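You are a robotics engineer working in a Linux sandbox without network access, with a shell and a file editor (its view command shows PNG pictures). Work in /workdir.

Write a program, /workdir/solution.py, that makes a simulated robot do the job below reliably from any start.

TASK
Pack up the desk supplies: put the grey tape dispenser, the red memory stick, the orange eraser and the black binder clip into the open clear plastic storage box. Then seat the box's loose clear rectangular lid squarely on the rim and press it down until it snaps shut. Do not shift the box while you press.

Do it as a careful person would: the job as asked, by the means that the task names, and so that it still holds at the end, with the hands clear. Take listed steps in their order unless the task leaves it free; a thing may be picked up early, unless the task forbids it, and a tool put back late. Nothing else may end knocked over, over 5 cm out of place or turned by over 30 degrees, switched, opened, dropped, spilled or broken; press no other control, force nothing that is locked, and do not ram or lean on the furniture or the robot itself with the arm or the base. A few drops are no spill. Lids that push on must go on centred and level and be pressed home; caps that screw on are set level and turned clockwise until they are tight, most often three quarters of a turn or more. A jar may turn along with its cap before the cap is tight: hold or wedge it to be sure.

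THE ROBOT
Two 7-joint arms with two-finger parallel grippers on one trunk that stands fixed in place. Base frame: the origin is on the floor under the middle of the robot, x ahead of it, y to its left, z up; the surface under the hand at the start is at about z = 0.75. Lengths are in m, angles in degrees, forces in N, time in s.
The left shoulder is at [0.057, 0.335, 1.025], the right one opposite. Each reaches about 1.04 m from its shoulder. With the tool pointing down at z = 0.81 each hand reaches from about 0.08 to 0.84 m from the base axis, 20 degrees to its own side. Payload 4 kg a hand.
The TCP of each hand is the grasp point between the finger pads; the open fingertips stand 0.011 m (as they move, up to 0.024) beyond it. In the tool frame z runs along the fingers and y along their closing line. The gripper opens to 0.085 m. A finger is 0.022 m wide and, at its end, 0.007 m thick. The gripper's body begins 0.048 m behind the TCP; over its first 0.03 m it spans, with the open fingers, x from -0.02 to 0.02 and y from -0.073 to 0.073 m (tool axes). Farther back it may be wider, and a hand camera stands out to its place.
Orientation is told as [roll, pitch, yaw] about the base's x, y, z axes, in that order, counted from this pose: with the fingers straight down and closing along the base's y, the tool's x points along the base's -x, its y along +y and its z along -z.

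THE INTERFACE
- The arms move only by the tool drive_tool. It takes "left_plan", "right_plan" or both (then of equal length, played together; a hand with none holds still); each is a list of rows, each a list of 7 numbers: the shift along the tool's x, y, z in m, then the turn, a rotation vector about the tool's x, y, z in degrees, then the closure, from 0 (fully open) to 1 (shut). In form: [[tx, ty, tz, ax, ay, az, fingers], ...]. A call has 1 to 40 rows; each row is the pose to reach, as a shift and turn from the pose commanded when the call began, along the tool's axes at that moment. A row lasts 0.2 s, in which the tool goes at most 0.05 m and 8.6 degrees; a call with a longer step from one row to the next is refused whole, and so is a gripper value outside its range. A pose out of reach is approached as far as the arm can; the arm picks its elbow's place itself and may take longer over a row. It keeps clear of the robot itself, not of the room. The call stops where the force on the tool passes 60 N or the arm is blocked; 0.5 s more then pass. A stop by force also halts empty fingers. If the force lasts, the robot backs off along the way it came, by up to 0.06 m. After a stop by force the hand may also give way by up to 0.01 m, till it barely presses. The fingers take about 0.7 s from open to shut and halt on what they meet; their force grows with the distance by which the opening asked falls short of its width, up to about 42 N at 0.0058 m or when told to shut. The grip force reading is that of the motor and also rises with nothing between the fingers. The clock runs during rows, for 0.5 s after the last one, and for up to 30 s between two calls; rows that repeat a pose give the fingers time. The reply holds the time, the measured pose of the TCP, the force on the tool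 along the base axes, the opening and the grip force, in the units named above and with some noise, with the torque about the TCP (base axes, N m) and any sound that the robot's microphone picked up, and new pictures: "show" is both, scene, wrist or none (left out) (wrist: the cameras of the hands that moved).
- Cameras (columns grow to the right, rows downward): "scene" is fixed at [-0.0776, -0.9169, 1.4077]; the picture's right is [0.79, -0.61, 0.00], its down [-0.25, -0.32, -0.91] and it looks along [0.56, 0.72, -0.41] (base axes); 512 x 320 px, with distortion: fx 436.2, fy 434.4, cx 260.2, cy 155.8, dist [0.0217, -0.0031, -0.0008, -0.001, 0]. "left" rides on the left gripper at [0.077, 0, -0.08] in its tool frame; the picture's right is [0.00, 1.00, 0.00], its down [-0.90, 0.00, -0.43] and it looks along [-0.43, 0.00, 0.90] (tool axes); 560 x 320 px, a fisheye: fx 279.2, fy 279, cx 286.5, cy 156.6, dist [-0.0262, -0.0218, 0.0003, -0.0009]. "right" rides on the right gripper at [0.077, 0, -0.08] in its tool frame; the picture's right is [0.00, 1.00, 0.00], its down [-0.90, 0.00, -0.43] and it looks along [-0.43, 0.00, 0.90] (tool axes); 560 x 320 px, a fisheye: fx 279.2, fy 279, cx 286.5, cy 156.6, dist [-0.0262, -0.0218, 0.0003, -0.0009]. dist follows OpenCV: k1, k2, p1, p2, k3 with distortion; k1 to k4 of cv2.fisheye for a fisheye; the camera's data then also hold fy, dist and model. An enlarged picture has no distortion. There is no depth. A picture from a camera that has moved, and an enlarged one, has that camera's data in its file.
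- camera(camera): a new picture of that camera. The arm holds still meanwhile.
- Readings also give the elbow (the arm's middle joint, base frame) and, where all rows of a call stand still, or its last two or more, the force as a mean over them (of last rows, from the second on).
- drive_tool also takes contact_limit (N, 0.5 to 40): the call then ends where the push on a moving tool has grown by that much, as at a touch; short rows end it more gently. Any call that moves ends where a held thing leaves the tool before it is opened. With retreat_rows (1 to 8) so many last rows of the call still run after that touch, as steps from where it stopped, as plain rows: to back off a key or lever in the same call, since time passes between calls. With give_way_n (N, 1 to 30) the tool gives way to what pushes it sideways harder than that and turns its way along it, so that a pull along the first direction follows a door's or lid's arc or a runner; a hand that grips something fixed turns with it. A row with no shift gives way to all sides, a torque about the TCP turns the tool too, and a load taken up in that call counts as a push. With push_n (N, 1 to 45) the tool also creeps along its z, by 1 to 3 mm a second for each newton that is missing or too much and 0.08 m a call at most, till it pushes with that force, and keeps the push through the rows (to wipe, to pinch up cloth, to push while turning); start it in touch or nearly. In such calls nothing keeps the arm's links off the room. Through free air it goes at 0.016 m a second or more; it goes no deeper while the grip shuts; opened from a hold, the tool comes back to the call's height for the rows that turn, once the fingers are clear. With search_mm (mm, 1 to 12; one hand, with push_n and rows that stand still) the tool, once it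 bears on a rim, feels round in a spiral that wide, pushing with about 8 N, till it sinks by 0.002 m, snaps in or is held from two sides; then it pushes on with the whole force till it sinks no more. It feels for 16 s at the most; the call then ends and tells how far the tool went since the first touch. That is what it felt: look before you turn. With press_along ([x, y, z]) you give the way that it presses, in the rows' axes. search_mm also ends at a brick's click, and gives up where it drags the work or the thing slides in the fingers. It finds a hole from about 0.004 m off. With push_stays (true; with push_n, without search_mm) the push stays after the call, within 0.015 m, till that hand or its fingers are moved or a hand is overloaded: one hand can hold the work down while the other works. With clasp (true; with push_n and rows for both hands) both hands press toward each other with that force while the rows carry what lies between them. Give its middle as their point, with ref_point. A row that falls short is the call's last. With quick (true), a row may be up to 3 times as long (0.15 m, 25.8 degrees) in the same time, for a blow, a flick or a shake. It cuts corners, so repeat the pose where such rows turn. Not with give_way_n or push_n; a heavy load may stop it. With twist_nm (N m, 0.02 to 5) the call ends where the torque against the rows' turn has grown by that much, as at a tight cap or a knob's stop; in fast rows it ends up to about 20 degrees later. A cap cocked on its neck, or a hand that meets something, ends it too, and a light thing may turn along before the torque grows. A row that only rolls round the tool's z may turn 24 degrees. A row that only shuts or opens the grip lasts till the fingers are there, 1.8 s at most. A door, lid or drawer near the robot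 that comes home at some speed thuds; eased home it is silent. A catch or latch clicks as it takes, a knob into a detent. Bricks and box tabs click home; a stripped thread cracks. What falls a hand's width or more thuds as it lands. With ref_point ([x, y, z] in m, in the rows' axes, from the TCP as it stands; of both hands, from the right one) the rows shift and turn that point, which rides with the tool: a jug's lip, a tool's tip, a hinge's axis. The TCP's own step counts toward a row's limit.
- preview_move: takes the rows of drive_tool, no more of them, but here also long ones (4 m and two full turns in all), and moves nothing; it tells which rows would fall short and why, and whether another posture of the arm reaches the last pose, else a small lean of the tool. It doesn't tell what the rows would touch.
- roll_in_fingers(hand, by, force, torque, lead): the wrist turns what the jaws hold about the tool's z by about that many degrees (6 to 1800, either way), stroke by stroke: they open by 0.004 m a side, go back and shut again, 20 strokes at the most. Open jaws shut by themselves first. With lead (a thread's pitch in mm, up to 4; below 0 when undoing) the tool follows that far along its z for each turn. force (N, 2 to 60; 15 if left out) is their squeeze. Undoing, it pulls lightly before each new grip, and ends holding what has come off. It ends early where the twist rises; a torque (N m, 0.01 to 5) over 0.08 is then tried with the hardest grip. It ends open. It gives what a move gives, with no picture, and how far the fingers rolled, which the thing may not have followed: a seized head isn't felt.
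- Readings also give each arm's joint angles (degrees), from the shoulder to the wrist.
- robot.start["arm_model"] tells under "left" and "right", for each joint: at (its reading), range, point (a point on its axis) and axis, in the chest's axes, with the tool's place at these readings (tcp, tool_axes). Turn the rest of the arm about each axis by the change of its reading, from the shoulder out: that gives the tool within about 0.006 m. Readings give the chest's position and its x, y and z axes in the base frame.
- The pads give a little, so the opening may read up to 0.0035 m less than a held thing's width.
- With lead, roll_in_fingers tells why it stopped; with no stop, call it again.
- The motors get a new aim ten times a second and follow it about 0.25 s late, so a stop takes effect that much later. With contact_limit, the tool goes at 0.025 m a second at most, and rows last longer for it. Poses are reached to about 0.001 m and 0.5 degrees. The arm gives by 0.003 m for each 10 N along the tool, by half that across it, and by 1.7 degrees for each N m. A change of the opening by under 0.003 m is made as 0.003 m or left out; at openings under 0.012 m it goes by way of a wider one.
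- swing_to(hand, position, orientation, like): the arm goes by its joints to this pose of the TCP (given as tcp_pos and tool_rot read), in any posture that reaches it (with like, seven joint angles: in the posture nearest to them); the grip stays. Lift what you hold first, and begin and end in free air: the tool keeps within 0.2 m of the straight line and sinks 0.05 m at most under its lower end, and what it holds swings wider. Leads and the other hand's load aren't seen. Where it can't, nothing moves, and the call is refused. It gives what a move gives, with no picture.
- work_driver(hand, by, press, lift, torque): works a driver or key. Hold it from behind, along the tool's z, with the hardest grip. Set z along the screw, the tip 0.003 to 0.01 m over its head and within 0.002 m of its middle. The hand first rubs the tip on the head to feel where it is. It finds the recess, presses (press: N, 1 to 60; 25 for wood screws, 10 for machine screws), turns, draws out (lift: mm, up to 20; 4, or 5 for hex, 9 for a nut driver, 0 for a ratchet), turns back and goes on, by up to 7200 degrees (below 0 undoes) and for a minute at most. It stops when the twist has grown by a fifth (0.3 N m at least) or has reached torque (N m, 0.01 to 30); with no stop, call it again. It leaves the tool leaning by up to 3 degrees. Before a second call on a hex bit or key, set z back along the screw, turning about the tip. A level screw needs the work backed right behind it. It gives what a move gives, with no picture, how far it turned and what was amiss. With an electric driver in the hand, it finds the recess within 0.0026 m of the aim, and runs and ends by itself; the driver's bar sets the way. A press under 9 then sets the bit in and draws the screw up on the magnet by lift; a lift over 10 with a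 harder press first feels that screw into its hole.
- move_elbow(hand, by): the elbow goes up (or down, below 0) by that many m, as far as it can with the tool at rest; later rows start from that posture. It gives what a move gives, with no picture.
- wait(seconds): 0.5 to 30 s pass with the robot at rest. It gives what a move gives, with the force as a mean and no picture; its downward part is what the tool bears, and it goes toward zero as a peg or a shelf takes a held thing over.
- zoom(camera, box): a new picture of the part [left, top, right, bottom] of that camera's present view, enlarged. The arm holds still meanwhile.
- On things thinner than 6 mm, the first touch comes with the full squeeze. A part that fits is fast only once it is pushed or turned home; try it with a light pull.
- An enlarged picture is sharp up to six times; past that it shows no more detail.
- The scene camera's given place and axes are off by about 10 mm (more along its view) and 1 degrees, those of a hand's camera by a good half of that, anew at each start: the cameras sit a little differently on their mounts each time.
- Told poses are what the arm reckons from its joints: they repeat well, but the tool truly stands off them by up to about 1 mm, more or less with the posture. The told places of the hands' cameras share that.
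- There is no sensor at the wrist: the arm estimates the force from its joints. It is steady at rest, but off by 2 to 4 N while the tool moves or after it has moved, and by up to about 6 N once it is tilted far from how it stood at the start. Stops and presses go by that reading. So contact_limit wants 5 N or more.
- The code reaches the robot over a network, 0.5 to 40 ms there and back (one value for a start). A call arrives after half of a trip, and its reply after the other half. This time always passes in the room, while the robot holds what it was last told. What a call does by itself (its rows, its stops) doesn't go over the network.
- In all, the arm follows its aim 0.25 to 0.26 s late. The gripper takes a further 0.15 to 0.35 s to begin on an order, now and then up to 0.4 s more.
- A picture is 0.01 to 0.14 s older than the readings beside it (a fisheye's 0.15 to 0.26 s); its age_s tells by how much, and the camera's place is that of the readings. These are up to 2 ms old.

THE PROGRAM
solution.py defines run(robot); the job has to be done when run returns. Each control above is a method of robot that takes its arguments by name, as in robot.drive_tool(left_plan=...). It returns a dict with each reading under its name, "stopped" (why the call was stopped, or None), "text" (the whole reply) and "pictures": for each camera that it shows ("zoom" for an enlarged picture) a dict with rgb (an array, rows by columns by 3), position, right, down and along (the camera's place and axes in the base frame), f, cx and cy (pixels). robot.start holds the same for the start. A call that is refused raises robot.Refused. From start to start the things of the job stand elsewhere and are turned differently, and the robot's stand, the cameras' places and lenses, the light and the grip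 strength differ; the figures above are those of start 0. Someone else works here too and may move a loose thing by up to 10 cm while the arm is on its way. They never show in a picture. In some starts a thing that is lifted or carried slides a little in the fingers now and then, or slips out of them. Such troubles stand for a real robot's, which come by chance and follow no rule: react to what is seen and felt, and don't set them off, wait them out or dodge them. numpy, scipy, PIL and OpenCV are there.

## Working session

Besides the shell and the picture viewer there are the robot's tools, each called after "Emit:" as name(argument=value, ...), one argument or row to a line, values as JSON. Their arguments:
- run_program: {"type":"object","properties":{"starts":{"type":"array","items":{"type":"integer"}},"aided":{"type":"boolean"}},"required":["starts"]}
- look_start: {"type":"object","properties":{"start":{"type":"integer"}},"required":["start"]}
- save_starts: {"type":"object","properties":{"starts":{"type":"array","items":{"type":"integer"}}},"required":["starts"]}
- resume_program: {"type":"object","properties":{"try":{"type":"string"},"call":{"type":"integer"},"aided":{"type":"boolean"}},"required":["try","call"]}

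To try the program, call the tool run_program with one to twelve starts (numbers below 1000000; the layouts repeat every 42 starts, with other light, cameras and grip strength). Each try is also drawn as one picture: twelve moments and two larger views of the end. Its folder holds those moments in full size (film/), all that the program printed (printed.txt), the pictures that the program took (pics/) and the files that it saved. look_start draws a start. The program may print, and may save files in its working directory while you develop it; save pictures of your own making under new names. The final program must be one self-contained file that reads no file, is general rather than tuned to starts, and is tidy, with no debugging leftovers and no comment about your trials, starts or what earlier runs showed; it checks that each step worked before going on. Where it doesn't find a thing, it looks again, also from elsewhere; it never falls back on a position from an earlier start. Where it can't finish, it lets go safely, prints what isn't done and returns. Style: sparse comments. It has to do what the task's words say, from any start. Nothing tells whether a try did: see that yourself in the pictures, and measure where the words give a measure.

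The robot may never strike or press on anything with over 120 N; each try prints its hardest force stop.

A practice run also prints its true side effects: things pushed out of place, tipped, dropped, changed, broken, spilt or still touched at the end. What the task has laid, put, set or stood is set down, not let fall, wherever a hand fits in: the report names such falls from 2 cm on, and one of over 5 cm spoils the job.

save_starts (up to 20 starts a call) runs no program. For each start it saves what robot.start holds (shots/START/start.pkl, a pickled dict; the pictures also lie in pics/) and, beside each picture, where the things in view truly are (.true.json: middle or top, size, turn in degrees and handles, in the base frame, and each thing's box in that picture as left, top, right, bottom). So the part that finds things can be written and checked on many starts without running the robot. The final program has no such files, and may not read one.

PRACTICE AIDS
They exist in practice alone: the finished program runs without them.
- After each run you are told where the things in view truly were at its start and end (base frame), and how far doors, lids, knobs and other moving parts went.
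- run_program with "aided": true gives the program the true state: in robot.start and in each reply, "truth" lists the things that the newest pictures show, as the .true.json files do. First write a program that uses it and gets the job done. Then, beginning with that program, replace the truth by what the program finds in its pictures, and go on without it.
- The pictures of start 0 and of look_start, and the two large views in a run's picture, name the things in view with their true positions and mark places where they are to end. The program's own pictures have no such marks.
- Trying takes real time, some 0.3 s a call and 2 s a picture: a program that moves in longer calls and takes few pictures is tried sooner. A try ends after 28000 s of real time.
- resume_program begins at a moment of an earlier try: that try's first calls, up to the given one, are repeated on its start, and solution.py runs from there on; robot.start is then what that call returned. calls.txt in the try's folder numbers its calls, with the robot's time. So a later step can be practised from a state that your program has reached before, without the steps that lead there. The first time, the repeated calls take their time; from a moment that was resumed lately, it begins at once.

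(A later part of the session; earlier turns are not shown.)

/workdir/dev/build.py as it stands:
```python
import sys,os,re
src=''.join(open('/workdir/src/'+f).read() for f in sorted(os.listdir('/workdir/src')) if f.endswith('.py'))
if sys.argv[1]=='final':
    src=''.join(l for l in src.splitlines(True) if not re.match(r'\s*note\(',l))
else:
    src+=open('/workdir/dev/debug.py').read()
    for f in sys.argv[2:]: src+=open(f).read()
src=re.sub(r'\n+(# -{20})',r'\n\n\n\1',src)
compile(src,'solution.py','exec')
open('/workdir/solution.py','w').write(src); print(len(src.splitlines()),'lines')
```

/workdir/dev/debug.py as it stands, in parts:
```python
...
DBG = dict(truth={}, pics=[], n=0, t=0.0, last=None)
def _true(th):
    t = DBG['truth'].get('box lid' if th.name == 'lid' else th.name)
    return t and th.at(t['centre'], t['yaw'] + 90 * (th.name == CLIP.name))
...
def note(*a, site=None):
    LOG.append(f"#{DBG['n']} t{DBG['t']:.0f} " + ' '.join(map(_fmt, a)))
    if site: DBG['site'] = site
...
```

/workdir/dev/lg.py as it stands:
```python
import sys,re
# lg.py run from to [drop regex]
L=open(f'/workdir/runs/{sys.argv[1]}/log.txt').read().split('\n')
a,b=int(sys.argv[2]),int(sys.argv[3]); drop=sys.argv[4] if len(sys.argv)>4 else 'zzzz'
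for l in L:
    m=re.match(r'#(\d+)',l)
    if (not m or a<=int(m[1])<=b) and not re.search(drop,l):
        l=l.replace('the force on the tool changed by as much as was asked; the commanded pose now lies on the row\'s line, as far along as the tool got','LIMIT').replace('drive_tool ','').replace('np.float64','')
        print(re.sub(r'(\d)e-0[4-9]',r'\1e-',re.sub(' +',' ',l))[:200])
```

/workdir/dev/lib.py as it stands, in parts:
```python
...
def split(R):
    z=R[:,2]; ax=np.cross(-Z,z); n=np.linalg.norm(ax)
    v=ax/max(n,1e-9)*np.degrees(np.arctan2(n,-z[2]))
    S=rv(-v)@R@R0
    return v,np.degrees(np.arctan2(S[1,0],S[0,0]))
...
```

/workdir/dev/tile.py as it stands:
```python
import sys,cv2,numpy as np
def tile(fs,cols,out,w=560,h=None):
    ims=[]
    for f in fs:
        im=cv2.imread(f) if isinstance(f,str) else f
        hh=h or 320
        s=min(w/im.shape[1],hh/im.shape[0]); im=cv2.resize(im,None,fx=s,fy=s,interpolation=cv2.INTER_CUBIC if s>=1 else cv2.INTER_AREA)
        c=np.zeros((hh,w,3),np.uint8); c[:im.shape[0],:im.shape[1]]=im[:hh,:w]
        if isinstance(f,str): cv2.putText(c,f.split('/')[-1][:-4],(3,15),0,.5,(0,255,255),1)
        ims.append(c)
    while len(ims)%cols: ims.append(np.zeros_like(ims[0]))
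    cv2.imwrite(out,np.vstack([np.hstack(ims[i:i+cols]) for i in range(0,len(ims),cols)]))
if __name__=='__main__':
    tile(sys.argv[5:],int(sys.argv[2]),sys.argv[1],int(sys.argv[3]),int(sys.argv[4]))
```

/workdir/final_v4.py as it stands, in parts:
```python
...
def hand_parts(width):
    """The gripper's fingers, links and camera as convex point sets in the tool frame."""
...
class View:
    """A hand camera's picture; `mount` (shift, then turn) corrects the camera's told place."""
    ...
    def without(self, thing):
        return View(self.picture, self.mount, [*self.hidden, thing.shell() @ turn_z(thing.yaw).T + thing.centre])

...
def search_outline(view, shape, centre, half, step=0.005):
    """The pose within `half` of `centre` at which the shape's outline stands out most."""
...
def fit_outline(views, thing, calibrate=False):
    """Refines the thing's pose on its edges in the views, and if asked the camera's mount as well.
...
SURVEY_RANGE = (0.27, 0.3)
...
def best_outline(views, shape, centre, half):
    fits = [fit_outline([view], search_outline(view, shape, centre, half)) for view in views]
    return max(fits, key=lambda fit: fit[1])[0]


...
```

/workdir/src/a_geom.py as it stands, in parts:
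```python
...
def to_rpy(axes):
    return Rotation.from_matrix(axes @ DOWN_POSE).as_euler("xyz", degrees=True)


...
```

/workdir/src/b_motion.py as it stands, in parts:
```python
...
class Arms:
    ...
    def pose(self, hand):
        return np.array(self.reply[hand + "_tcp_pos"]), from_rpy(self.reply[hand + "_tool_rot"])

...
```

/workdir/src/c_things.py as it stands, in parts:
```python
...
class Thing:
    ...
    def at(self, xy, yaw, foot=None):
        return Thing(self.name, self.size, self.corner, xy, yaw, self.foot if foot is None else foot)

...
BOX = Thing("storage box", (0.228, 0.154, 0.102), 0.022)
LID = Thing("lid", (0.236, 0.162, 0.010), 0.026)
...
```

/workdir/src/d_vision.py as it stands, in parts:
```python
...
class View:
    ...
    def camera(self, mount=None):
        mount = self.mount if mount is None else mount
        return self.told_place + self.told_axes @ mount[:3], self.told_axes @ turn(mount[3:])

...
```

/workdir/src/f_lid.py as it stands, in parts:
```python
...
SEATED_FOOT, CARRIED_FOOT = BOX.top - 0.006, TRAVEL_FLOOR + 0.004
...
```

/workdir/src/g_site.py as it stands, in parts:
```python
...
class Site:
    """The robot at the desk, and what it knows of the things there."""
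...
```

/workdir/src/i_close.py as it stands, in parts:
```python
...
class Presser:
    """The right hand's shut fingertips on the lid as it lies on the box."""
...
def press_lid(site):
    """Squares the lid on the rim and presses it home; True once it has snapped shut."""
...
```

```bash
cd /workdir && cp final_v4.py solution.py; P=runs/078_start76070/pics; ls $P | grep png | tail -42 | tr '\n' ' '; sed -n 138,200p runs/078_start76070/calls.txt | sed 's/ s drive_tool//' | tr '\n' ';'
```

```text
140_right.png 144_left.png 146_left.png 155_right.png 159_left.png 162_left.png 232_right.png 234_right.png 236_right.png 238_right.png 241_right.png 243_right.png 246_left.png 248_left.png 250_left.png 252_left.png 254_left.png 256_left.png 259_left.png 261_left.png 263_left.png 265_left.png 267_left.png 269_left.png 272_right.png 274_right.png 276_right.png 279_right.png 281_right.png 283_right.png 285_right.png 287_right.png 289_right.png 291_right.png 293_right.png 295_right.png 297_right.png 299_right.png 301_right.png 304_right.png 306_right.png 308_right.png 138 329.5;139 331.1;140 333.2;141 334.8;142 335.7;143 339.4;144 342.4;145 343.5;146 346.1;147 347.0;148 350.5;149 352.9;150 353.8;151 357.9;152 360.3;153 361.2;154 365.3;155 367.7;156 368.6;157 372.7;158 375.6;159 376.6;160 378.1;161 380.7;162 382.0;163 383.9;164 385.1;165 388.7;166 391.7;167 392.6;168 396.7;169 399.8;170 400.7;171 404.8;172 407.9;173 408.8;174 413.0;175 415.7;176 416.6;177 420.2;178 423.4;179 424.7;180 426.6;181 427.8;182 431.4;183 433.5;184 434.4;185 438.6;186 441.3;187 442.4;188 446.5;189 449.2;190 450.4;191 454.5;192 456.7;193 457.7;194 458.8;195 460.6;196 460.6 s camera;197 462.2;198 462.2 s camera;199 464.8;200 464.8 s camera;
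```

```bash
cd /workdir && P=runs/078_start76070/pics; python dev/tile.py viz/p.png 3 560 320 $P/159_left.png $P/162_left.png $P/232_right.png $P/234_right.png $P/236_right.png $P/238_right.png; python dev/lg.py 079_start76070 140 999 'follow box|moved\?|pre-grasp|SAYS|PREVIEW' | cut -c1-150 | tail -42; cat > solution.py <<'E'
def run(robot):
    r = robot.start
    print(r['t'], r['right_tcp_pos'], r['right_tool_rot'], r['right_ft_force'], [l for l in r['text'].split('\n') if not l.startswith(('left', 'right', 'chest'))])
    c = robot.camera(camera='scene')
    for t in (r.get('truth') or []) + (c.get('truth') or []):
        if t['name'] in ('box lid', 'storage box'): print(t['name'], t['centre'], t['yaw'], t.get('tilt'), t.get('foot_top_z'))
E
```

```text
#154 t382 TRUE binder clip [0.55, -0.053, 0.885] 85 tilt 1 [0.877, 0.894]
#155 t384 TRUE binder clip [0.79, -0.138, 0.9] 83 tilt 31 [0.877, 0.923]
#157 t386 TRUE binder clip [0.794, -0.139, 0.778] 84 tilt 31 [0.755, 0.801]
#157 t392 put 0.0006 0.0324 [1.8 -0.2 -1] <binder 0.792,-0.140,-179 err -1.8,-1.0,7.0>
#158 t392 TRUE binder clip [0.793, -0.139, 0.762] 81 tilt 0 [0.754, 0.771]
#161 t397 close look binder clip <binder 0.792,-0.137,172 err -1.3,2.1,0.5> 0.0370
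#163 t399 outline right <storag 0.835,-0.087,87 err 1.0,0.2,0.7> 0.7925
#166 t406 outline left <lid 0.819,0.219,90 err -0.8,-0.7,0.1> 0.8273
#166 t406 lid plan -0.0352 ([0.835 -0.0868] 86.69 0.8460 ((0 0.2360 0.0000 0) {'left': (27.0), 'right': (33.0)}))
#171 t424 TRUE tape dispenser [0.855, -0.1, 0.79] -96 tilt 0 [0.754, 0.826]
#171 t424 TRUE storage box [0.835, -0.083, 0.801] 84 tilt 0 [0.75, 0.852]
#171 t424 TRUE memory stick [0.814, -0.008, 0.759] -172 tilt 0 [0.754, 0.765]
#171 t424 TRUE eraser [0.799, -0.083, 0.76] 79 tilt 0 [0.754, 0.766]
#171 t424 TRUE binder clip [0.792, -0.134, 0.762] 79 tilt 0 [0.754, 0.771]
#171 t426 clasp 0.0078 [1.1 5.5 0.2] [-0.4 -3.2 3.7] <lid 0.819,0.219,90 err -1.8,1.3,0.1>
#173 t426 TRUE box lid [0.82, 0.219, 0.883] -90 tilt 1 [0.876, 0.89]
#173 t428 clasp 0.0078 [0.6 4.7 -0.2] [1.3 -4.1 -0.5] <lid 0.819,0.219,90 err -0.8,0.3,0.1>
#174 t428 TRUE box lid [0.836, -0.087, 0.884] -93 tilt 1 [0.877, 0.891]
#174 t434 clasp 0.0081 [1.2 6 0.3] [1 -4.1 -1.6] <lid 0.835,-0.087,87 err -1.0,0.2,-0.3>
#175 t434 TRUE box lid [0.836, -0.088, 0.861] -94 tilt 1 [0.853, 0.869]
#175 t435 clasp 0.0083 [-0.6 5.1 0.9] [-0.1 -4.5 -1.3] <lid 0.835,-0.087,87 err -1.0,1.2,0.7>
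#176 t435 TRUE box lid [0.837, -0.087, 0.857] -94 tilt 0 [0.851, 0.863]
#176 t438 clasp 0.0085 [0.1 5.2 5.4] [1 -3.6 1.8] <lid 0.835,-0.087,87 err -2.0,0.2,0.7>
#182 t450 pressed 5 [0.000325 0.000339 0.00581] [2 -1.7 1.4] False
#185 t457 pressed 5 [-7.06e- 0.000164 0.00571] [1.2 0.1 -0.4] False
#188 t464 pressed 5 [0.000341 -0.000449 0.00581] [0 0.5 1.5] False
#191 t471 pressed 5 [0.000256 0.000413 0.00301] [0.3 -0.6 0.4] False
#194 t479 pressed 5 [-0.000192 -0.000573 0.00311] [0.8 -0.3 0] False
#195 t480 square up [5.71 5.81 3.01 3.11] [-0.941 1.06 0]
#197 t484 pressed 5 [0.00041 0.000941 0.00341] [1 0.5 1.9] False
#199 t485 TRUE box lid [0.837, -0.084, 0.855] -94 tilt 3 [0.844, 0.866]
#199 t488 slid [-0.0033 0.003 -0.0011] [3.7 -1.6 6.3]
#200 t488 TRUE box lid [0.835, -0.082, 0.851] -95 tilt 0 [0.846, 0.856]
#202 t496 pressed 5 [-0.000607 -0.000536 0.000108] [0.2 -0.9 0.3] True
#205 t504 pressed 5 [0.000141 -0.000149 0.000208] [0.4 -0.6 1] True
#208 t512 pressed 5 [-0.000644 0.000213 0.000108] [-1 0.2 0.9] True
#211 t519 pressed 5 [-9.19e- -0.000173 0.000108] [1.1 -1.3 1.1] True
#212 t520 square up [0.108 0.208 0.108 0.108] [0 0 0]
#214 t527 pressed 20 [0.00112 -0.000361 -0.000192] [1.3 -0.8 0.9] True
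#999 t0 FINAL box lid [0.836, -0.082, 0.851] -95.0 0 [0.846, 0.856]
#999 t0 FINAL storage box [0.836, -0.082, 0.801] 84.0 0 [0.75, 0.852]
```

View /workdir/viz/p.png

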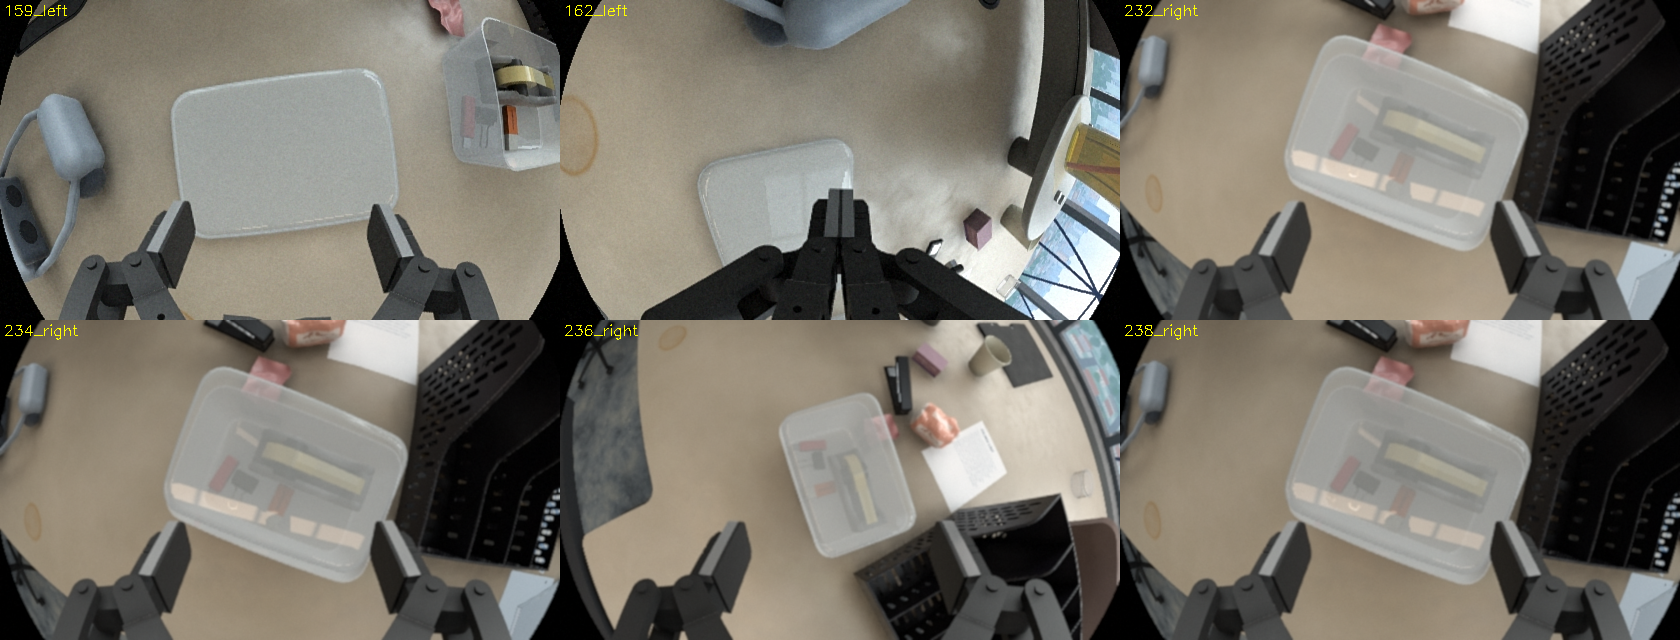

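Emit:
resume_program(
  try="078_start76070",
  call=192,
  aided=true,
)

```text
start 76070: the program ran to its end; ended at 457 s after 1 calls; force stops 0; side effects: storage box/cap is still touched; picture: runs/080_start76070/film.png
truly, at the start (base frame, m): tape dispenser middle [0.542, -0.356, 0.786], turned -161.0 degrees; storage box middle [0.833, -0.086, 0.801], turned 86.0 degrees; memory stick middle [0.539, 0.275, 0.755], turned -128.0 degrees; eraser middle [0.651, -0.04, 0.756], turned -168.0 degrees; binder clip middle [0.558, 0.179, 0.758], turned -3.0 degrees
truly, at the end (base frame, m): tape dispenser middle [0.861, -0.109, 0.79], turned 86.0 degrees; storage box middle [0.832, -0.084, 0.801], turned 86.0 degrees; memory stick middle [0.815, 0.0, 0.759], turned 164.0 degrees; eraser middle [0.801, -0.086, 0.76], turned 173.0 degrees; binder clip middle [0.805, -0.03, 0.762], turned 79.0 degrees; box lid middle [0.842, -0.084, 0.851], turned -93.0 degrees; torn wrapper middle [0.966, -0.015, 0.757], its own corners [[0.928, -0.04, 0.751], [0.995, -0.04, 0.767], [1.004, 0.01, 0.753], [0.935, 0.013, 0.77]], 89% lying open; tissue pack middle [1.072, -0.052, 0.783]; stapler arm middle [1.041, 0.058, 0.795], turned to -22.0 degrees (shut -22.0, open 0.0); stapler middle [1.042, 0.06, 0.763], turned -104.0 degrees; sheet of paper middle [1.145, -0.155, 0.75], its own corners [[1.035, -0.089, 0.75], [1.045, -0.236, 0.75], [1.255, -0.222, 0.75], [1.245, -0.074, 0.75]], 100% lying open; file rack middle [0.943, -0.414, 0.891], turned -86.0 degrees; clip box lid middle [1.161, 0.107, 0.789], turned to -0.0 degrees (shut 0.0, open 150.0); paper clip box middle [1.162, 0.108, 0.769], turned -62.0 degrees; display headset middle [0.795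, 0.584, 0.792], turned -60.0 degrees
truly, parts that move: clear report folder cover flap turns from 0 (shut) to 180 (open) degrees: -0 at the start, -0 to -0 on the way, -0 at the end; display book cover flap turns from 0 (shut) to 180 (open) degrees: -0 at the start, -0 to -0 on the way, -0 at the end; stapler arm turns from -22 (shut) to 0 (open) degrees: -22 at the start, -22 to -22 on the way, -22 at the end; left cable flap turns from 0 (shut) to 100 (open) degrees: -0 at the start, -0 to -0 on the way, -0 at the end; clip box lid turns from 0 (shut) to 150 (open) degrees: -0 at the start, -0 to -0 on the way, -0 at the end
456.7 [0.875, -0.0885, 0.8874] [0.2, 33.2, -161.7] [0.2, -1.1, 0.7] ['t: 456.7', "stopped in row 9 (right hand): the force on the tool changed by as much as was asked; the commanded pose now lies on the row's line, as far along as the tool got"]
storage box [0.832, -0.084, 0.801] 86.0 0 [0.75, 0.852]
box lid [0.842, -0.084, 0.851] -93.0 10 [0.824, 0.878]
storage box [0.832, -0.084, 0.801] 86.0 0 [0.75, 0.852]
box lid [0.842, -0.084, 0.851] -93.0 10 [0.824, 0.878]
```

```bash
cd /workdir && cp solution.py dev/x_probe.py; cp final_v4.py solution.py
```

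```text
(no output)
```

```bash
cd /workdir; ls runs/078_start76070/film runs/080_start76070/film; python - <<'E'
import cv2,glob,numpy as np
fs=sorted(glob.glob('runs/078_start76070/film/*.png'))[-3:]+sorted(glob.glob('runs/080_start76070/film/*.png'))[-3:]
ims=[cv2.resize(cv2.convertScaleAbs(cv2.imread(f)[185:325,125:265],alpha=2.0,beta=-110),None,fx=3.7,fy=3.7,interpolation=cv2.INTER_CUBIC) for f in fs]
for im,f in zip(ims,fs): cv2.putText(im,f[5:8]+' '+f.split('/')[-1],(3,20),0,.6,(0,255,255),1)
cv2.imwrite('viz/p.png',np.vstack([np.hstack(ims[:3]),np.hstack(ims[3:])]))
E
```

```text
runs/078_start76070/film:
00_0s.png
01_30s.png
02_50s.png
03_94s.png
04_122s.png
05_161s.png
06_196s.png
07_253s.png
08_319s.png
09_400s.png
10_470s.png
11_563s.png

runs/080_start76070/film:
00_0s.png
01_24s.png
02_50s.png
03_88s.png
04_115s.png
05_143s.png
06_184s.png
07_221s.png
08_285s.png
09_339s.png
10_423s.png
11_457s.png
```

View /workdir/viz/p.png

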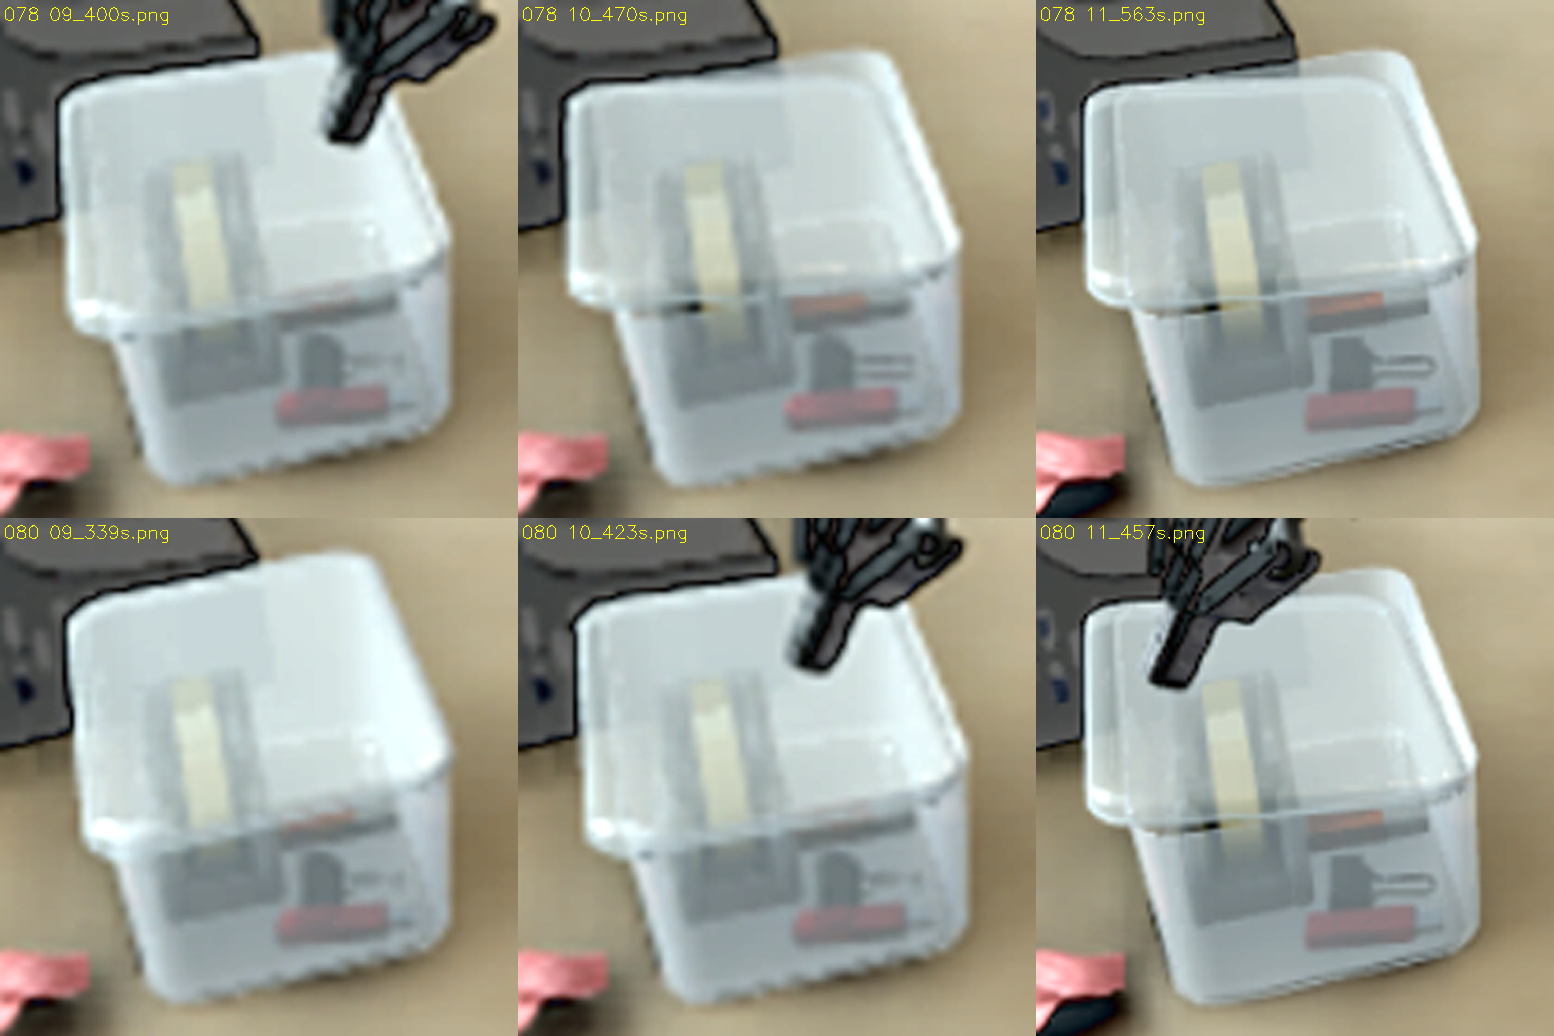

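```bash
cd /workdir && cat > dev/x_press.py <<'E'


def _run(robot):
    site = Site(robot); arms = site.arms
    robot.camera(camera='right'); robot.r.camera(camera='scene'); robot.wait(seconds=0.5)
    box, lid = _true(BOX), _true(LID)
    site.box = box.at(box.xy, box.yaw + 0.7)
    site.clutter = []
    p = Presser(site)
    err = arms.pose('right')[0] - p.above
    note('belief error', err * 1000, to_rpy(p.axes), to_rpy(arms.pose('right')[1]), box, lid, (lid.xy - box.xy) * 1000)
    if np.linalg.norm(err[:2]) < 0.01:
        site.box = box.at(box.xy + err[:2], box.yaw + 0.7)
    site.lid = LID.at(site.box.xy, site.box.yaw, SEATED_FOOT)
    arms.closure['left'] = 1.0
    old = Presser.press
    def press(self, spot, *a, **k):
        r = old(self, spot, *a, **k)
        t, b = DBG['truth']['box lid'], DBG['truth']['storage box']
        note('   LID', np.subtract(t['centre'], b['centre']) * 1000, t['yaw'], b['yaw'], t.get('tilt'), t.get('foot_top_z'), b['centre'])
        return r
    Presser.press = press
    note('result', press_lid(site))
E
python dev/build.py dev dev/x_press.py; cat src/f_lid.py
```

```text
1792 lines

# ---------------------------------------------------------------- planning the lid's way

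LEANS = np.arange(0.0, 43.0, 3.0)
SEATED_FOOT, CARRIED_FOOT = BOX.top - 0.006, TRAVEL_FLOOR + 0.004
SHUT_HAND = hand_points(0.0)
DRAG_COST, CLASP_COST = 0.005, 0.011

# A clasp spans the lid's length, width or a diagonal, with both cameras on the left (0) or right (180).
Style = namedtuple("Style", "span length cost facing")
SPANS = (0, LID.size[0], 0.0), (90, LID.size[1], 0.0), (34.7, 0.272, 0.022), (-34.7, 0.272, 0.022)
STYLES = [Style(*span, facing) for span, facing in product(SPANS, (0, 180))]


def clasp_axis(lid, style):
    """The bearing from the right hand to the left one."""
    return (lid.yaw + style.span) % 180


def clasp_poses(hand, lid, style, leans, gap=0.0):
    """Poses in which the side of the shut fingers lies flat against the lid's skirt."""
    axis = clasp_axis(lid, style)
    sine, cosine = np.sin(np.radians(leans))[..., None], np.cos(np.radians(leans))[..., None]
    out = SIDE[hand] * (style.length / 2 + PAD_HALF_WIDTH + gap)
    place = point(lid.xy, lid.foot + 0.0012) + out * heading(axis)
    place = place - heading(axis - 90) * (0.024 * sine - 0.007 * cosine + 0.002) + UP * (0.0243 * cosine + 0.007 * sine)
    return place, attitude(axis + style.facing, leans, axis - 90)


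def clasp_margins(lid, shifts, obstacles, failed):
    """The least margin of reach and room, indexed [shift of the lid, style, hand, lean]."""
    margins = np.full((len(shifts), len(STYLES), 2, len(LEANS)), -1.0, np.float32)
    lift = UP * (CARRIED_FOOT - lid.foot)
    for style, hand in product(STYLES, HANDS):
        if abs(clasp_axis(lid, style) - 90) > 68:
            continue
        place, axes = clasp_poses(hand, lid, style, LEANS, 0.012)
        place, axes = place + shifts[:, None], np.broadcast_to(axes, (len(shifts), *axes.shape))
        margin = np.minimum(reach_margin(hand, place, axes, STRETCH), reach_margin(hand, place + lift, axes, STRETCH))
        hopeful = margin > -0.01
        points = posed(SHUT_HAND, place[hopeful], axes[hopeful])
        for thing in obstacles:
            margin[hopeful] = np.minimum(margin[hopeful], thing.gap(points).min(1) - 0.005)
        margins[:, STYLES.index(style), HANDS.index(hand)] = np.minimum(margin, 0.025) - shunned(failed, place, axes)
    return margins


def way_margins(lid, shifts, target):
    """The least margin of reach while the lid is carried from each shifted place to the target, indexed alike."""
    margins = np.ones((len(shifts), len(STYLES), 2, len(LEANS)), np.float32)
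    for (i, style), (j, hand), share in product(enumerate(STYLES), enumerate(HANDS), np.arange(1, 8) / 8):
        twist = clasp_axis(target, style) - clasp_axis(lid, style)
        passing = lid.at(lid.xy + share * (target.xy - lid.xy), lid.yaw + share * twist, CARRIED_FOOT)
        place, axes = clasp_poses(hand, passing, style, LEANS)
        margin = reach_margin(hand, place + (1 - share) * shifts[:, None], axes, STRETCH) + 0.003
        margins[:, i, j] = np.minimum(margins[:, i, j], margin)
    return margins


def style_worths(margins):
    margin = margins.max(-1).min(-1)
    return np.minimum(margin, 0.02 + 0.01 * margin) + 3 * np.minimum(margin - 0.005, 0) - [style.cost for style in STYLES]


def carry_worth(margins):
    return style_worths(margins).max(-1)


def best_clasp(margins):
    best = style_worths(margins).argmax()
    choice = (margins[best] - 0.0002 * abs(LEANS - 24)).argmax(1)
    return STYLES[best], dict(zip(HANDS, LEANS[choice]))


Touch = namedtuple("Touch", "margin hand places above axes")


def best_touch(hand, spots, width, obstacles):
    """Tool places that put the fingertips on these spots, with the hand leaning as reach and room demand."""
    leans, swerves = (v.ravel() for v in np.meshgrid(LEANS, np.arange(-30.0, 31.0, 15.0)))
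    toward = bearing(spots[0] - SHOULDER[hand]) + swerves
    axes = attitude(toward, leans, toward)
    places = spots[:, None] - axes @ (-PAD_HALF_WIDTH, 0, fingertip(width))
    raised = places + UP * max(TRAVEL_FLOOR - spots[0, 2], 0.03)
    margin = reach_margin(hand, np.vstack([places, raised]), axes, STRETCH).min(0)
    hopeful = margin > -0.015
    points = posed(hand_points(width), np.zeros((hopeful.sum(), 3)), axes[hopeful]) + places[:, hopeful, None]
    for thing in obstacles:
        margin[hopeful] = np.minimum(margin[hopeful], thing.gap(points).min((0, 2)) - 0.008)
    best = (np.minimum(margin, 0.015) - 0.0002 * abs(leans - 12) - 0.0001 * abs(swerves)).argmax()
    return Touch(margin[best], hand, places[:, best], raised[0, best], axes[best])


def best_slide(lid, shift, obstacles):
    start = point(lid.xy, lid.top)
    spots = np.linspace(start, start + shift, int(np.linalg.norm(shift) / 0.03) + 2)
    touches = [best_touch(hand, spots, FULL_OPENING, obstacles) for hand in HANDS]
    return max(touches, key=lambda touch: min(touch.margin, 0.012) + 0.01 * SIDE[touch.hand] * lid.xy[1])


def plan_lid(lid, box, clutter, front_edge, failed):
    """The lid's next pose on its way to the rim and the clasp that takes it there (None: slide it).

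    Where no clasp suits both the lid's place and the rim, it is slid or set down turned first."""
    obstacles, unshifted = [box] + clutter, np.zeros((1, 3))
    seat = lid.at(box.xy, box.yaw, SEATED_FOOT)
    at_seat = clasp_margins(seat, unshifted, clutter, failed)[0]
    if lid.foot > DESK:
        return seat, best_clasp(np.minimum(clasp_margins(lid, unshifted, clutter, failed)[0], at_seat))
    shifts = np.array([lid.centre] + [(x, y, lid.centre[2]) for x in np.arange(front_edge + 0.09, front_edge + 0.36, 0.025)
                                      for y in np.arange(-0.05, 0.41, 0.025)]) - lid.centre
    poses = [lid.at(lid.xy, lid.yaw + angle) for angle in range(0, 180, 15)]

    def room(pose, shifts):
        rim = pose.outline(0.03)[0] @ turn_z(pose.yaw).T + pose.centre + shifts[:, None]
        return np.minimum.reduce([rim[..., 0] - front_edge + 0.03] + [thing.outside(rim) for thing in obstacles]).min(1)

    margins, to_seat = np.full((2, len(poses), len(shifts), *at_seat.shape), -1.0, np.float32)
    for pose, margin, whole_way in zip(poses, margins, to_seat):
        free = room(pose, shifts) > 0.015
        free[0] |= pose is poses[0]
        margin[free] = clasp_margins(pose, shifts[free], obstacles, failed)
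        whole_way[free] = np.minimum(np.minimum(margin[free], at_seat), way_margins(pose, shifts[free], seat))
    direct = carry_worth(to_seat)
    onward = np.maximum(direct, direct.max(1, keepdims=True) - DRAG_COST)
    way = np.minimum.reduce([room(lid, shifts * share) for share in (0.15, 0.3, 0.45, 0.6, 0.8, 1.0)])
    options = []
    for index in np.nonzero(way >= min(0.006, way[0] - 0.002))[0]:
        cost = 0.0
        if index:
            cost = DRAG_COST + 0.01 * np.linalg.norm(shifts[index]) + 0.2 * max(0.0, 0.015 - way[index])
            cost += 6 * max(0.0, 0.002 - best_slide(lid, shifts[index], obstacles).margin)
        options.append((direct[0, index] - cost, index, seat, to_seat[0, index]))
        to_stop = np.minimum(margins[0, index], margins)
        via = np.minimum(carry_worth(to_stop), onward - 0.001) + 0.1 * (direct - onward).clip(-0.02) - CLASP_COST
        via -= 0.002 * np.linalg.norm(shifts - shifts[index], axis=1) + cost
        for turned, spot in enumerate(via.argmax(1)):
            stop = lid.at(lid.xy + shifts[spot, :2], poses[turned].yaw)
            options.append((via[turned, spot], index, stop, to_stop[turned, spot].copy()))
    best, step = -0.06, None
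    for score, index, target, at_ends in sorted(options, key=lambda option: -option[0])[:200]:
        if score <= best:
            break
        throughout = np.minimum(at_ends, way_margins(lid, shifts[[index]], target)[0])
        score += carry_worth(throughout) - carry_worth(at_ends)
        if score > best:
            best = score
            step = (lid.at(lid.xy + shifts[index, :2], lid.yaw), None) if index else (target, best_clasp(throughout))
    note('lid plan', best, step and (step[0].xy, step[0].yaw, step[0].foot, step[1]))
    return step
```

Emit:
resume_program(
  try="078_start76070",
  call=144,
  aided=true,
)

```text
start 76070: the program ran to its end; ended at 427 s after 40 calls; force stops 0; side effects: none; picture: runs/081_start76070/film.png
truly, at the start (base frame, m): tape dispenser middle [0.542, -0.356, 0.786], turned -161.0 degrees; storage box middle [0.833, -0.086, 0.801], turned 86.0 degrees; memory stick middle [0.539, 0.275, 0.755], turned -128.0 degrees; eraser middle [0.651, -0.04, 0.756], turned -168.0 degrees; binder clip middle [0.558, 0.179, 0.758], turned -3.0 degrees
truly, at the end (base frame, m): tape dispenser middle [0.858, -0.109, 0.79], turned 86.0 degrees; storage box middle [0.829, -0.085, 0.801], turned 87.0 degrees; memory stick middle [0.811, -0.001, 0.759], turned 164.0 degrees; eraser middle [0.798, -0.086, 0.76], turned 173.0 degrees; binder clip middle [0.802, -0.031, 0.762], turned 79.0 degrees; box lid middle [0.829, -0.085, 0.851], turned -93.0 degrees; torn wrapper middle [0.966, -0.015, 0.757], its own corners [[0.928, -0.04, 0.751], [0.995, -0.04, 0.767], [1.004, 0.01, 0.753], [0.935, 0.013, 0.77]], 89% lying open; tissue pack middle [1.072, -0.052, 0.783]; stapler arm middle [1.041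, 0.058, 0.795], turned to -22.0 degrees (shut -22.0, open 0.0); stapler middle [1.042, 0.06, 0.763], turned -104.0 degrees; sheet of paper middle [1.145, -0.155, 0.75], its own corners [[1.035, -0.089, 0.75], [1.045, -0.236, 0.75], [1.255, -0.222, 0.75], [1.245, -0.074, 0.75]], 100% lying open; file rack middle [0.943, -0.414, 0.891], turned -86.0 degrees; display headset middle [0.795, 0.584, 0.792], turned -60.0 degrees; clip box lid middle [1.161, 0.107, 0.789], turned to -0.0 degrees (shut 0.0, open 150.0); paper clip box middle [1.162, 0.108, 0.769], turned -62.0 degrees
truly, parts that move: clear report folder cover flap turns from 0 (shut) to 180 (open) degrees: -0 at the start, -0 to -0 on the way, -0 at the end; display book cover flap turns from 0 (shut) to 180 (open) degrees: -0 at the start, -0 to -0 on the way, -0 at the end; stapler arm turns from -22 (shut) to 0 (open) degrees: -22 at the start, -22 to -22 on the way, -22 at the end; left cable flap turns from 0 (shut) to 100 (open) degrees: -0 at the start, -0 to -0 on the way, -0 at the end; clip box lid turns from 0 (shut) to 150 (open) degrees: -0 at the start, -0 to -0 on the way, -0 at the end
calls 39 pics 1 cpu 0
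```

```bash
cd /workdir && cp final_v4.py solution.py; python dev/lg.py 081_start76070 0 999 'SAYS|TRUE' | cut -c1-220
```

```text
#2 t343 belief error [1.07 0.119 0.408] [-1.27e-14 33 -162] [0 33.3 -162] <storag 0.829,-0.085,87 err 0.0,0.0,0.0> <lid 0.832,-0.085,-93 err 0.0,0.0,0.0> [3 0]
#5 t348 pressed 5 [0.0003 0.000499 0.00221] [0.7 -1.3 0.7] False
#6 t349 LID [3 0 52] -93 87 3 [0.844, 0.862] [0.829, -0.085, 0.801]
#8 t356 pressed 5 [0.00019 5.94e- 0.00231] [-0.3 -0.2 0.9] False
#9 t357 LID [4 0 52] -93 87 3 [0.844, 0.862] [0.829, -0.085, 0.801]
#11 t363 pressed 5 [-0.00024 -0.000208 0.00461] [1 -0.3 0.8] False
#12 t364 LID [4 0 52] -93 87 3 [0.844, 0.862] [0.829, -0.085, 0.801]
#14 t371 pressed 5 [1.02e- -0.000461 0.00211] [1 0.5 0.8] False
#15 t372 LID [4 0 52] -93 87 3 [0.844, 0.862] [0.829, -0.085, 0.801]
#17 t378 pressed 5 [-0.000459 0.000306 -9.18e-] [-0.3 -1.3 1.2] False
#18 t379 LID [4 0 52] -93 87 3 [0.844, 0.862] [0.829, -0.085, 0.801]
#18 t379 square up [2.31 4.61 2.11 -0.0918] [-0.999 0.0401 0]
#20 t384 pressed 5 [0.00042 2.3e- 0.000908] [0 -1.3 0.6] False
#22 t387 slid [-0.004 0.0002 0.0001] [2.7 -0.2 6.7]
#23 t388 LID [-1 0 50] -93 87 0 [0.846, 0.856] [0.829, -0.085, 0.801]
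#25 t394 pressed 5 [-0.00081 -0.000441 -9.18e-] [-0.6 -0.2 1.7] True
#26 t395 LID [-1 0 50] -93 87 0 [0.846, 0.856] [0.829, -0.085, 0.801]
#28 t402 pressed 5 [-0.00064 0.000492 -9.18e-] [-0.2 -0.5 0.2] True
#29 t403 LID [-1 0 50] -93 87 0 [0.846, 0.856] [0.829, -0.085, 0.801]
#31 t410 pressed 5 [0.00041 3.86e- -9.18e-] [-0.8 0 1.7] True
#32 t410 LID [-1 0 50] -93 87 0 [0.846, 0.856] [0.829, -0.085, 0.801]
#34 t418 pressed 5 [0.000141 -0.000394 -9.18e-] [1 -1.1 1.8] True
#35 t418 LID [-1 0 50] -93 87 0 [0.846, 0.856] [0.829, -0.085, 0.801]
#35 t418 square up [-0.0918 -0.0918 -0.0918 -0.0918] [0 0 0]
#37 t425 pressed 20 [0.0007 0.000199 -9.18e-] [0.1 0.3 2.4] True
#38 t426 LID [0 0 50] -93 87 0 [0.846, 0.856] [0.829, -0.085, 0.801]
#39 t427 result True
#999 t0 FINAL box lid [0.829, -0.085, 0.851] -93.0 0 [0.846, 0.856]
#999 t0 FINAL storage box [0.829, -0.085, 0.801] 87.0 0 [0.75, 0.852]
```

```bash
cd /workdir && awk '{printf "%s:%.1f ", $1, $2-p; p=$2}' runs/081_start76070/calls.txt | tr ' ' '\n' | tail -42 | tr '\n' ' '; echo; awk '{printf "%s:%.1f ", $1, $2-p; p=$2}' runs/078_start76070/calls.txt | tr ' ' '\n' | sed -n 143,195p | tr '\n' ' '; python dev/build.py dev dev/x_press.py; cat dev/x_probe.py > solution.py
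```

```text
143:3.7 144:3.0 145:0.0 146:0.0 147:1.0 148:1.3 149:1.2 150:2.6 151:0.9 152:3.5 153:2.7 154:1.0 155:4.1 156:2.2 157:0.9 158:4.3 159:2.5 160:0.9 161:4.1 162:2.8 163:1.0 164:1.6 165:2.6 166:1.3 167:1.9 168:1.1 169:3.6 170:2.6 171:0.9 172:4.1 173:2.7 174:0.9 175:4.2 176:2.7 177:0.9 178:4.1 179:3.0 180:0.9 181:2.5 182:4.2 183:1.0 184:0.7 
143:3.7 144:3.0 145:1.1 146:2.6 147:0.9 148:3.5 149:2.4 150:0.9 151:4.1 152:2.4 153:0.9 154:4.1 155:2.4 156:0.9 157:4.1 158:2.9 159:1.0 160:1.5 161:2.6 162:1.3 163:1.9 164:1.2 165:3.6 166:3.0 167:0.9 168:4.1 169:3.1 170:0.9 171:4.1 172:3.1 173:0.9 174:4.2 175:2.7 176:0.9 177:3.6 178:3.2 179:1.3 180:1.9 181:1.2 182:3.6 183:2.1 184:0.9 185:4.2 186:2.7 187:1.1 188:4.1 189:2.7 190:1.2 191:4.1 192:2.2 193:1.0 194:1.1 195:1.8 1792 lines
```

Emit:
resume_program(
  try="078_start76070",
  call=163,
  aided=true,
)

```text
start 76070: the program ran to its end; ended at 384 s after 1 calls; force stops 0; side effects: storage box/cap is still touched; picture: runs/082_start76070/film.png
truly, at the start (base frame, m): tape dispenser middle [0.542, -0.356, 0.786], turned -161.0 degrees; storage box middle [0.833, -0.086, 0.801], turned 86.0 degrees; memory stick middle [0.539, 0.275, 0.755], turned -128.0 degrees; eraser middle [0.651, -0.04, 0.756], turned -168.0 degrees; binder clip middle [0.558, 0.179, 0.758], turned -3.0 degrees
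truly, at the end (base frame, m): tape dispenser middle [0.857, -0.109, 0.79], turned 86.0 degrees; storage box middle [0.829, -0.085, 0.801], turned 87.0 degrees; memory stick middle [0.811, -0.001, 0.759], turned 165.0 degrees; eraser middle [0.797, -0.086, 0.76], turned 173.0 degrees; binder clip middle [0.801, -0.031, 0.762], turned 79.0 degrees; box lid middle [0.836, -0.084, 0.85], turned -93.0 degrees; torn wrapper middle [0.966, -0.015, 0.757], its own corners [[0.928, -0.04, 0.751], [0.995, -0.04, 0.767], [1.004, 0.01, 0.753], [0.935, 0.013, 0.77]], 89% lying open; tissue pack middle [1.072, -0.052, 0.783]; stapler arm middle [1.041, 0.058, 0.795], turned to -22.0 degrees (shut -22.0, open 0.0); stapler middle [1.042, 0.06, 0.763], turned -104.0 degrees; sheet of paper middle [1.145, -0.155, 0.75], its own corners [[1.035, -0.089, 0.75], [1.045, -0.236, 0.75], [1.255, -0.222, 0.75], [1.245, -0.074, 0.75]], 100% lying open; file rack middle [0.943, -0.414, 0.891], turned -86.0 degrees; clip box lid middle [1.161, 0.107, 0.789], turned to -0.0 degrees (shut 0.0, open 150.0); paper clip box middle [1.162, 0.108, 0.769], turned -62.0 degrees; display headset middle [0.795, 0.584, 0.792], turned -60.0 degrees
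truly, parts that move: stapler arm turns from -22 (shut) to 0 (open) degrees: -22 at the start, -22 to -22 on the way, -22 at the end; clip box lid turns from 0 (shut) to 150 (open) degrees: -0 at the start, -0 to -0 on the way, -0 at the end
383.9 [0.8456, -0.0878, 0.8808] [-0.2, 33.8, -162.5] [4.0, -1.3, 5.6] ['t: 383.9']
storage box [0.829, -0.085, 0.801] 87.0 0 [0.75, 0.852]
box lid [0.836, -0.084, 0.85] -93.0 0 [0.845, 0.855]
storage box [0.829, -0.085, 0.801] 87.0 0 [0.75, 0.852]
box lid [0.836, -0.084, 0.85] -93.0 0 [0.845, 0.855]
```

```bash
cd /workdir && cp final_v4.py solution.py; cat > dev/x_crash.py <<'E'
import sys,glob,json,re,os,cv2,numpy as np
src=''.join(open('/workdir/src/'+f).read() for f in sorted(os.listdir('/workdir/src')) if f.endswith('.py'))
def note(*a,**k): pass
exec(src)
def load(f,hide=True):
    j=json.load(open(f[:-3]+'json')); j['rgb']=cv2.imread(f)[...,::-1]
    cam=np.array([j['right'],j['down'],j['along']],float).T
    intool=np.array([[0,1,0],[-0.9,0,-0.43],[-0.43,0,0.9]]).T; intool=intool/np.linalg.norm(intool,axis=0)
    axes=cam@intool.T; place=np.array(j['position'])-axes@np.array([0.077,0,-0.08])
    return View(j,np.zeros(6),[p@axes.T+place for p in hand_parts(0.085)])
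if __name__=='__main__':
    P='runs/078_start686559/pics/'
    left=[load(P+n) for n in ('006_left.png','008_left.png')]
    lid=best_outline(left,LID,np.array((0.72,0.25)),SURVEY_RANGE); print('lid',lid.xy,lid.yaw)
    for n in ('022_right.png','024_right.png'):
        for v in load(P+n),load(P+n).without(lid):
            s=search_outline(v,BOX,np.array((0.72,-0.1)),SURVEY_RANGE); f,q=fit_outline([v],s)
            print(n,s.xy,s.yaw,f.xy,f.yaw,q,'true start',fit_outline([v],BOX.at((0.807,-0.024),102))[1])
E
head -c 400 runs/078_start686559/pics/024_right.json; echo; python dev/x_crash.py
```

```text
{"position": [0.7601, -0.1507, 1.2089], "right": [0.253, -0.9675, 0.0012], "down": [-0.9675, -0.253, 0.0039], "along": [-0.0034, -0.0021, -1.0], "f": 279.2, "cx": 286.5, "cy": 156.6, "fy": 279.0, "dist": [-0.0262, -0.0218, 0.0003, -0.0009], "model": "fisheye", "age_s": 0.197}
lid [0.81772022 0.26669185] 89.67651431967558
022_right.png [ 0.675 -0.39 ] 90.0 [ 0.65727767 -0.38443286] 93.7191842112371 0.29245283018867924 true start 0.0
022_right.png [ 0.675 -0.39 ] 90.0 [ 0.65727767 -0.38443286] 93.7191841348863 0.29245283018867924 true start 0.0
024_right.png [ 0.81  -0.025] 102.0 [ 0.80855753 -0.02504203] 102.4696220116094 0.4528301886792453 true start 0.4528301886792453
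024_right.png [ 0.81  -0.025] 102.0 [ 0.80794868 -0.02410419] 102.32189599893746 0.27358490566037735 true start 0.27358490566037735
```

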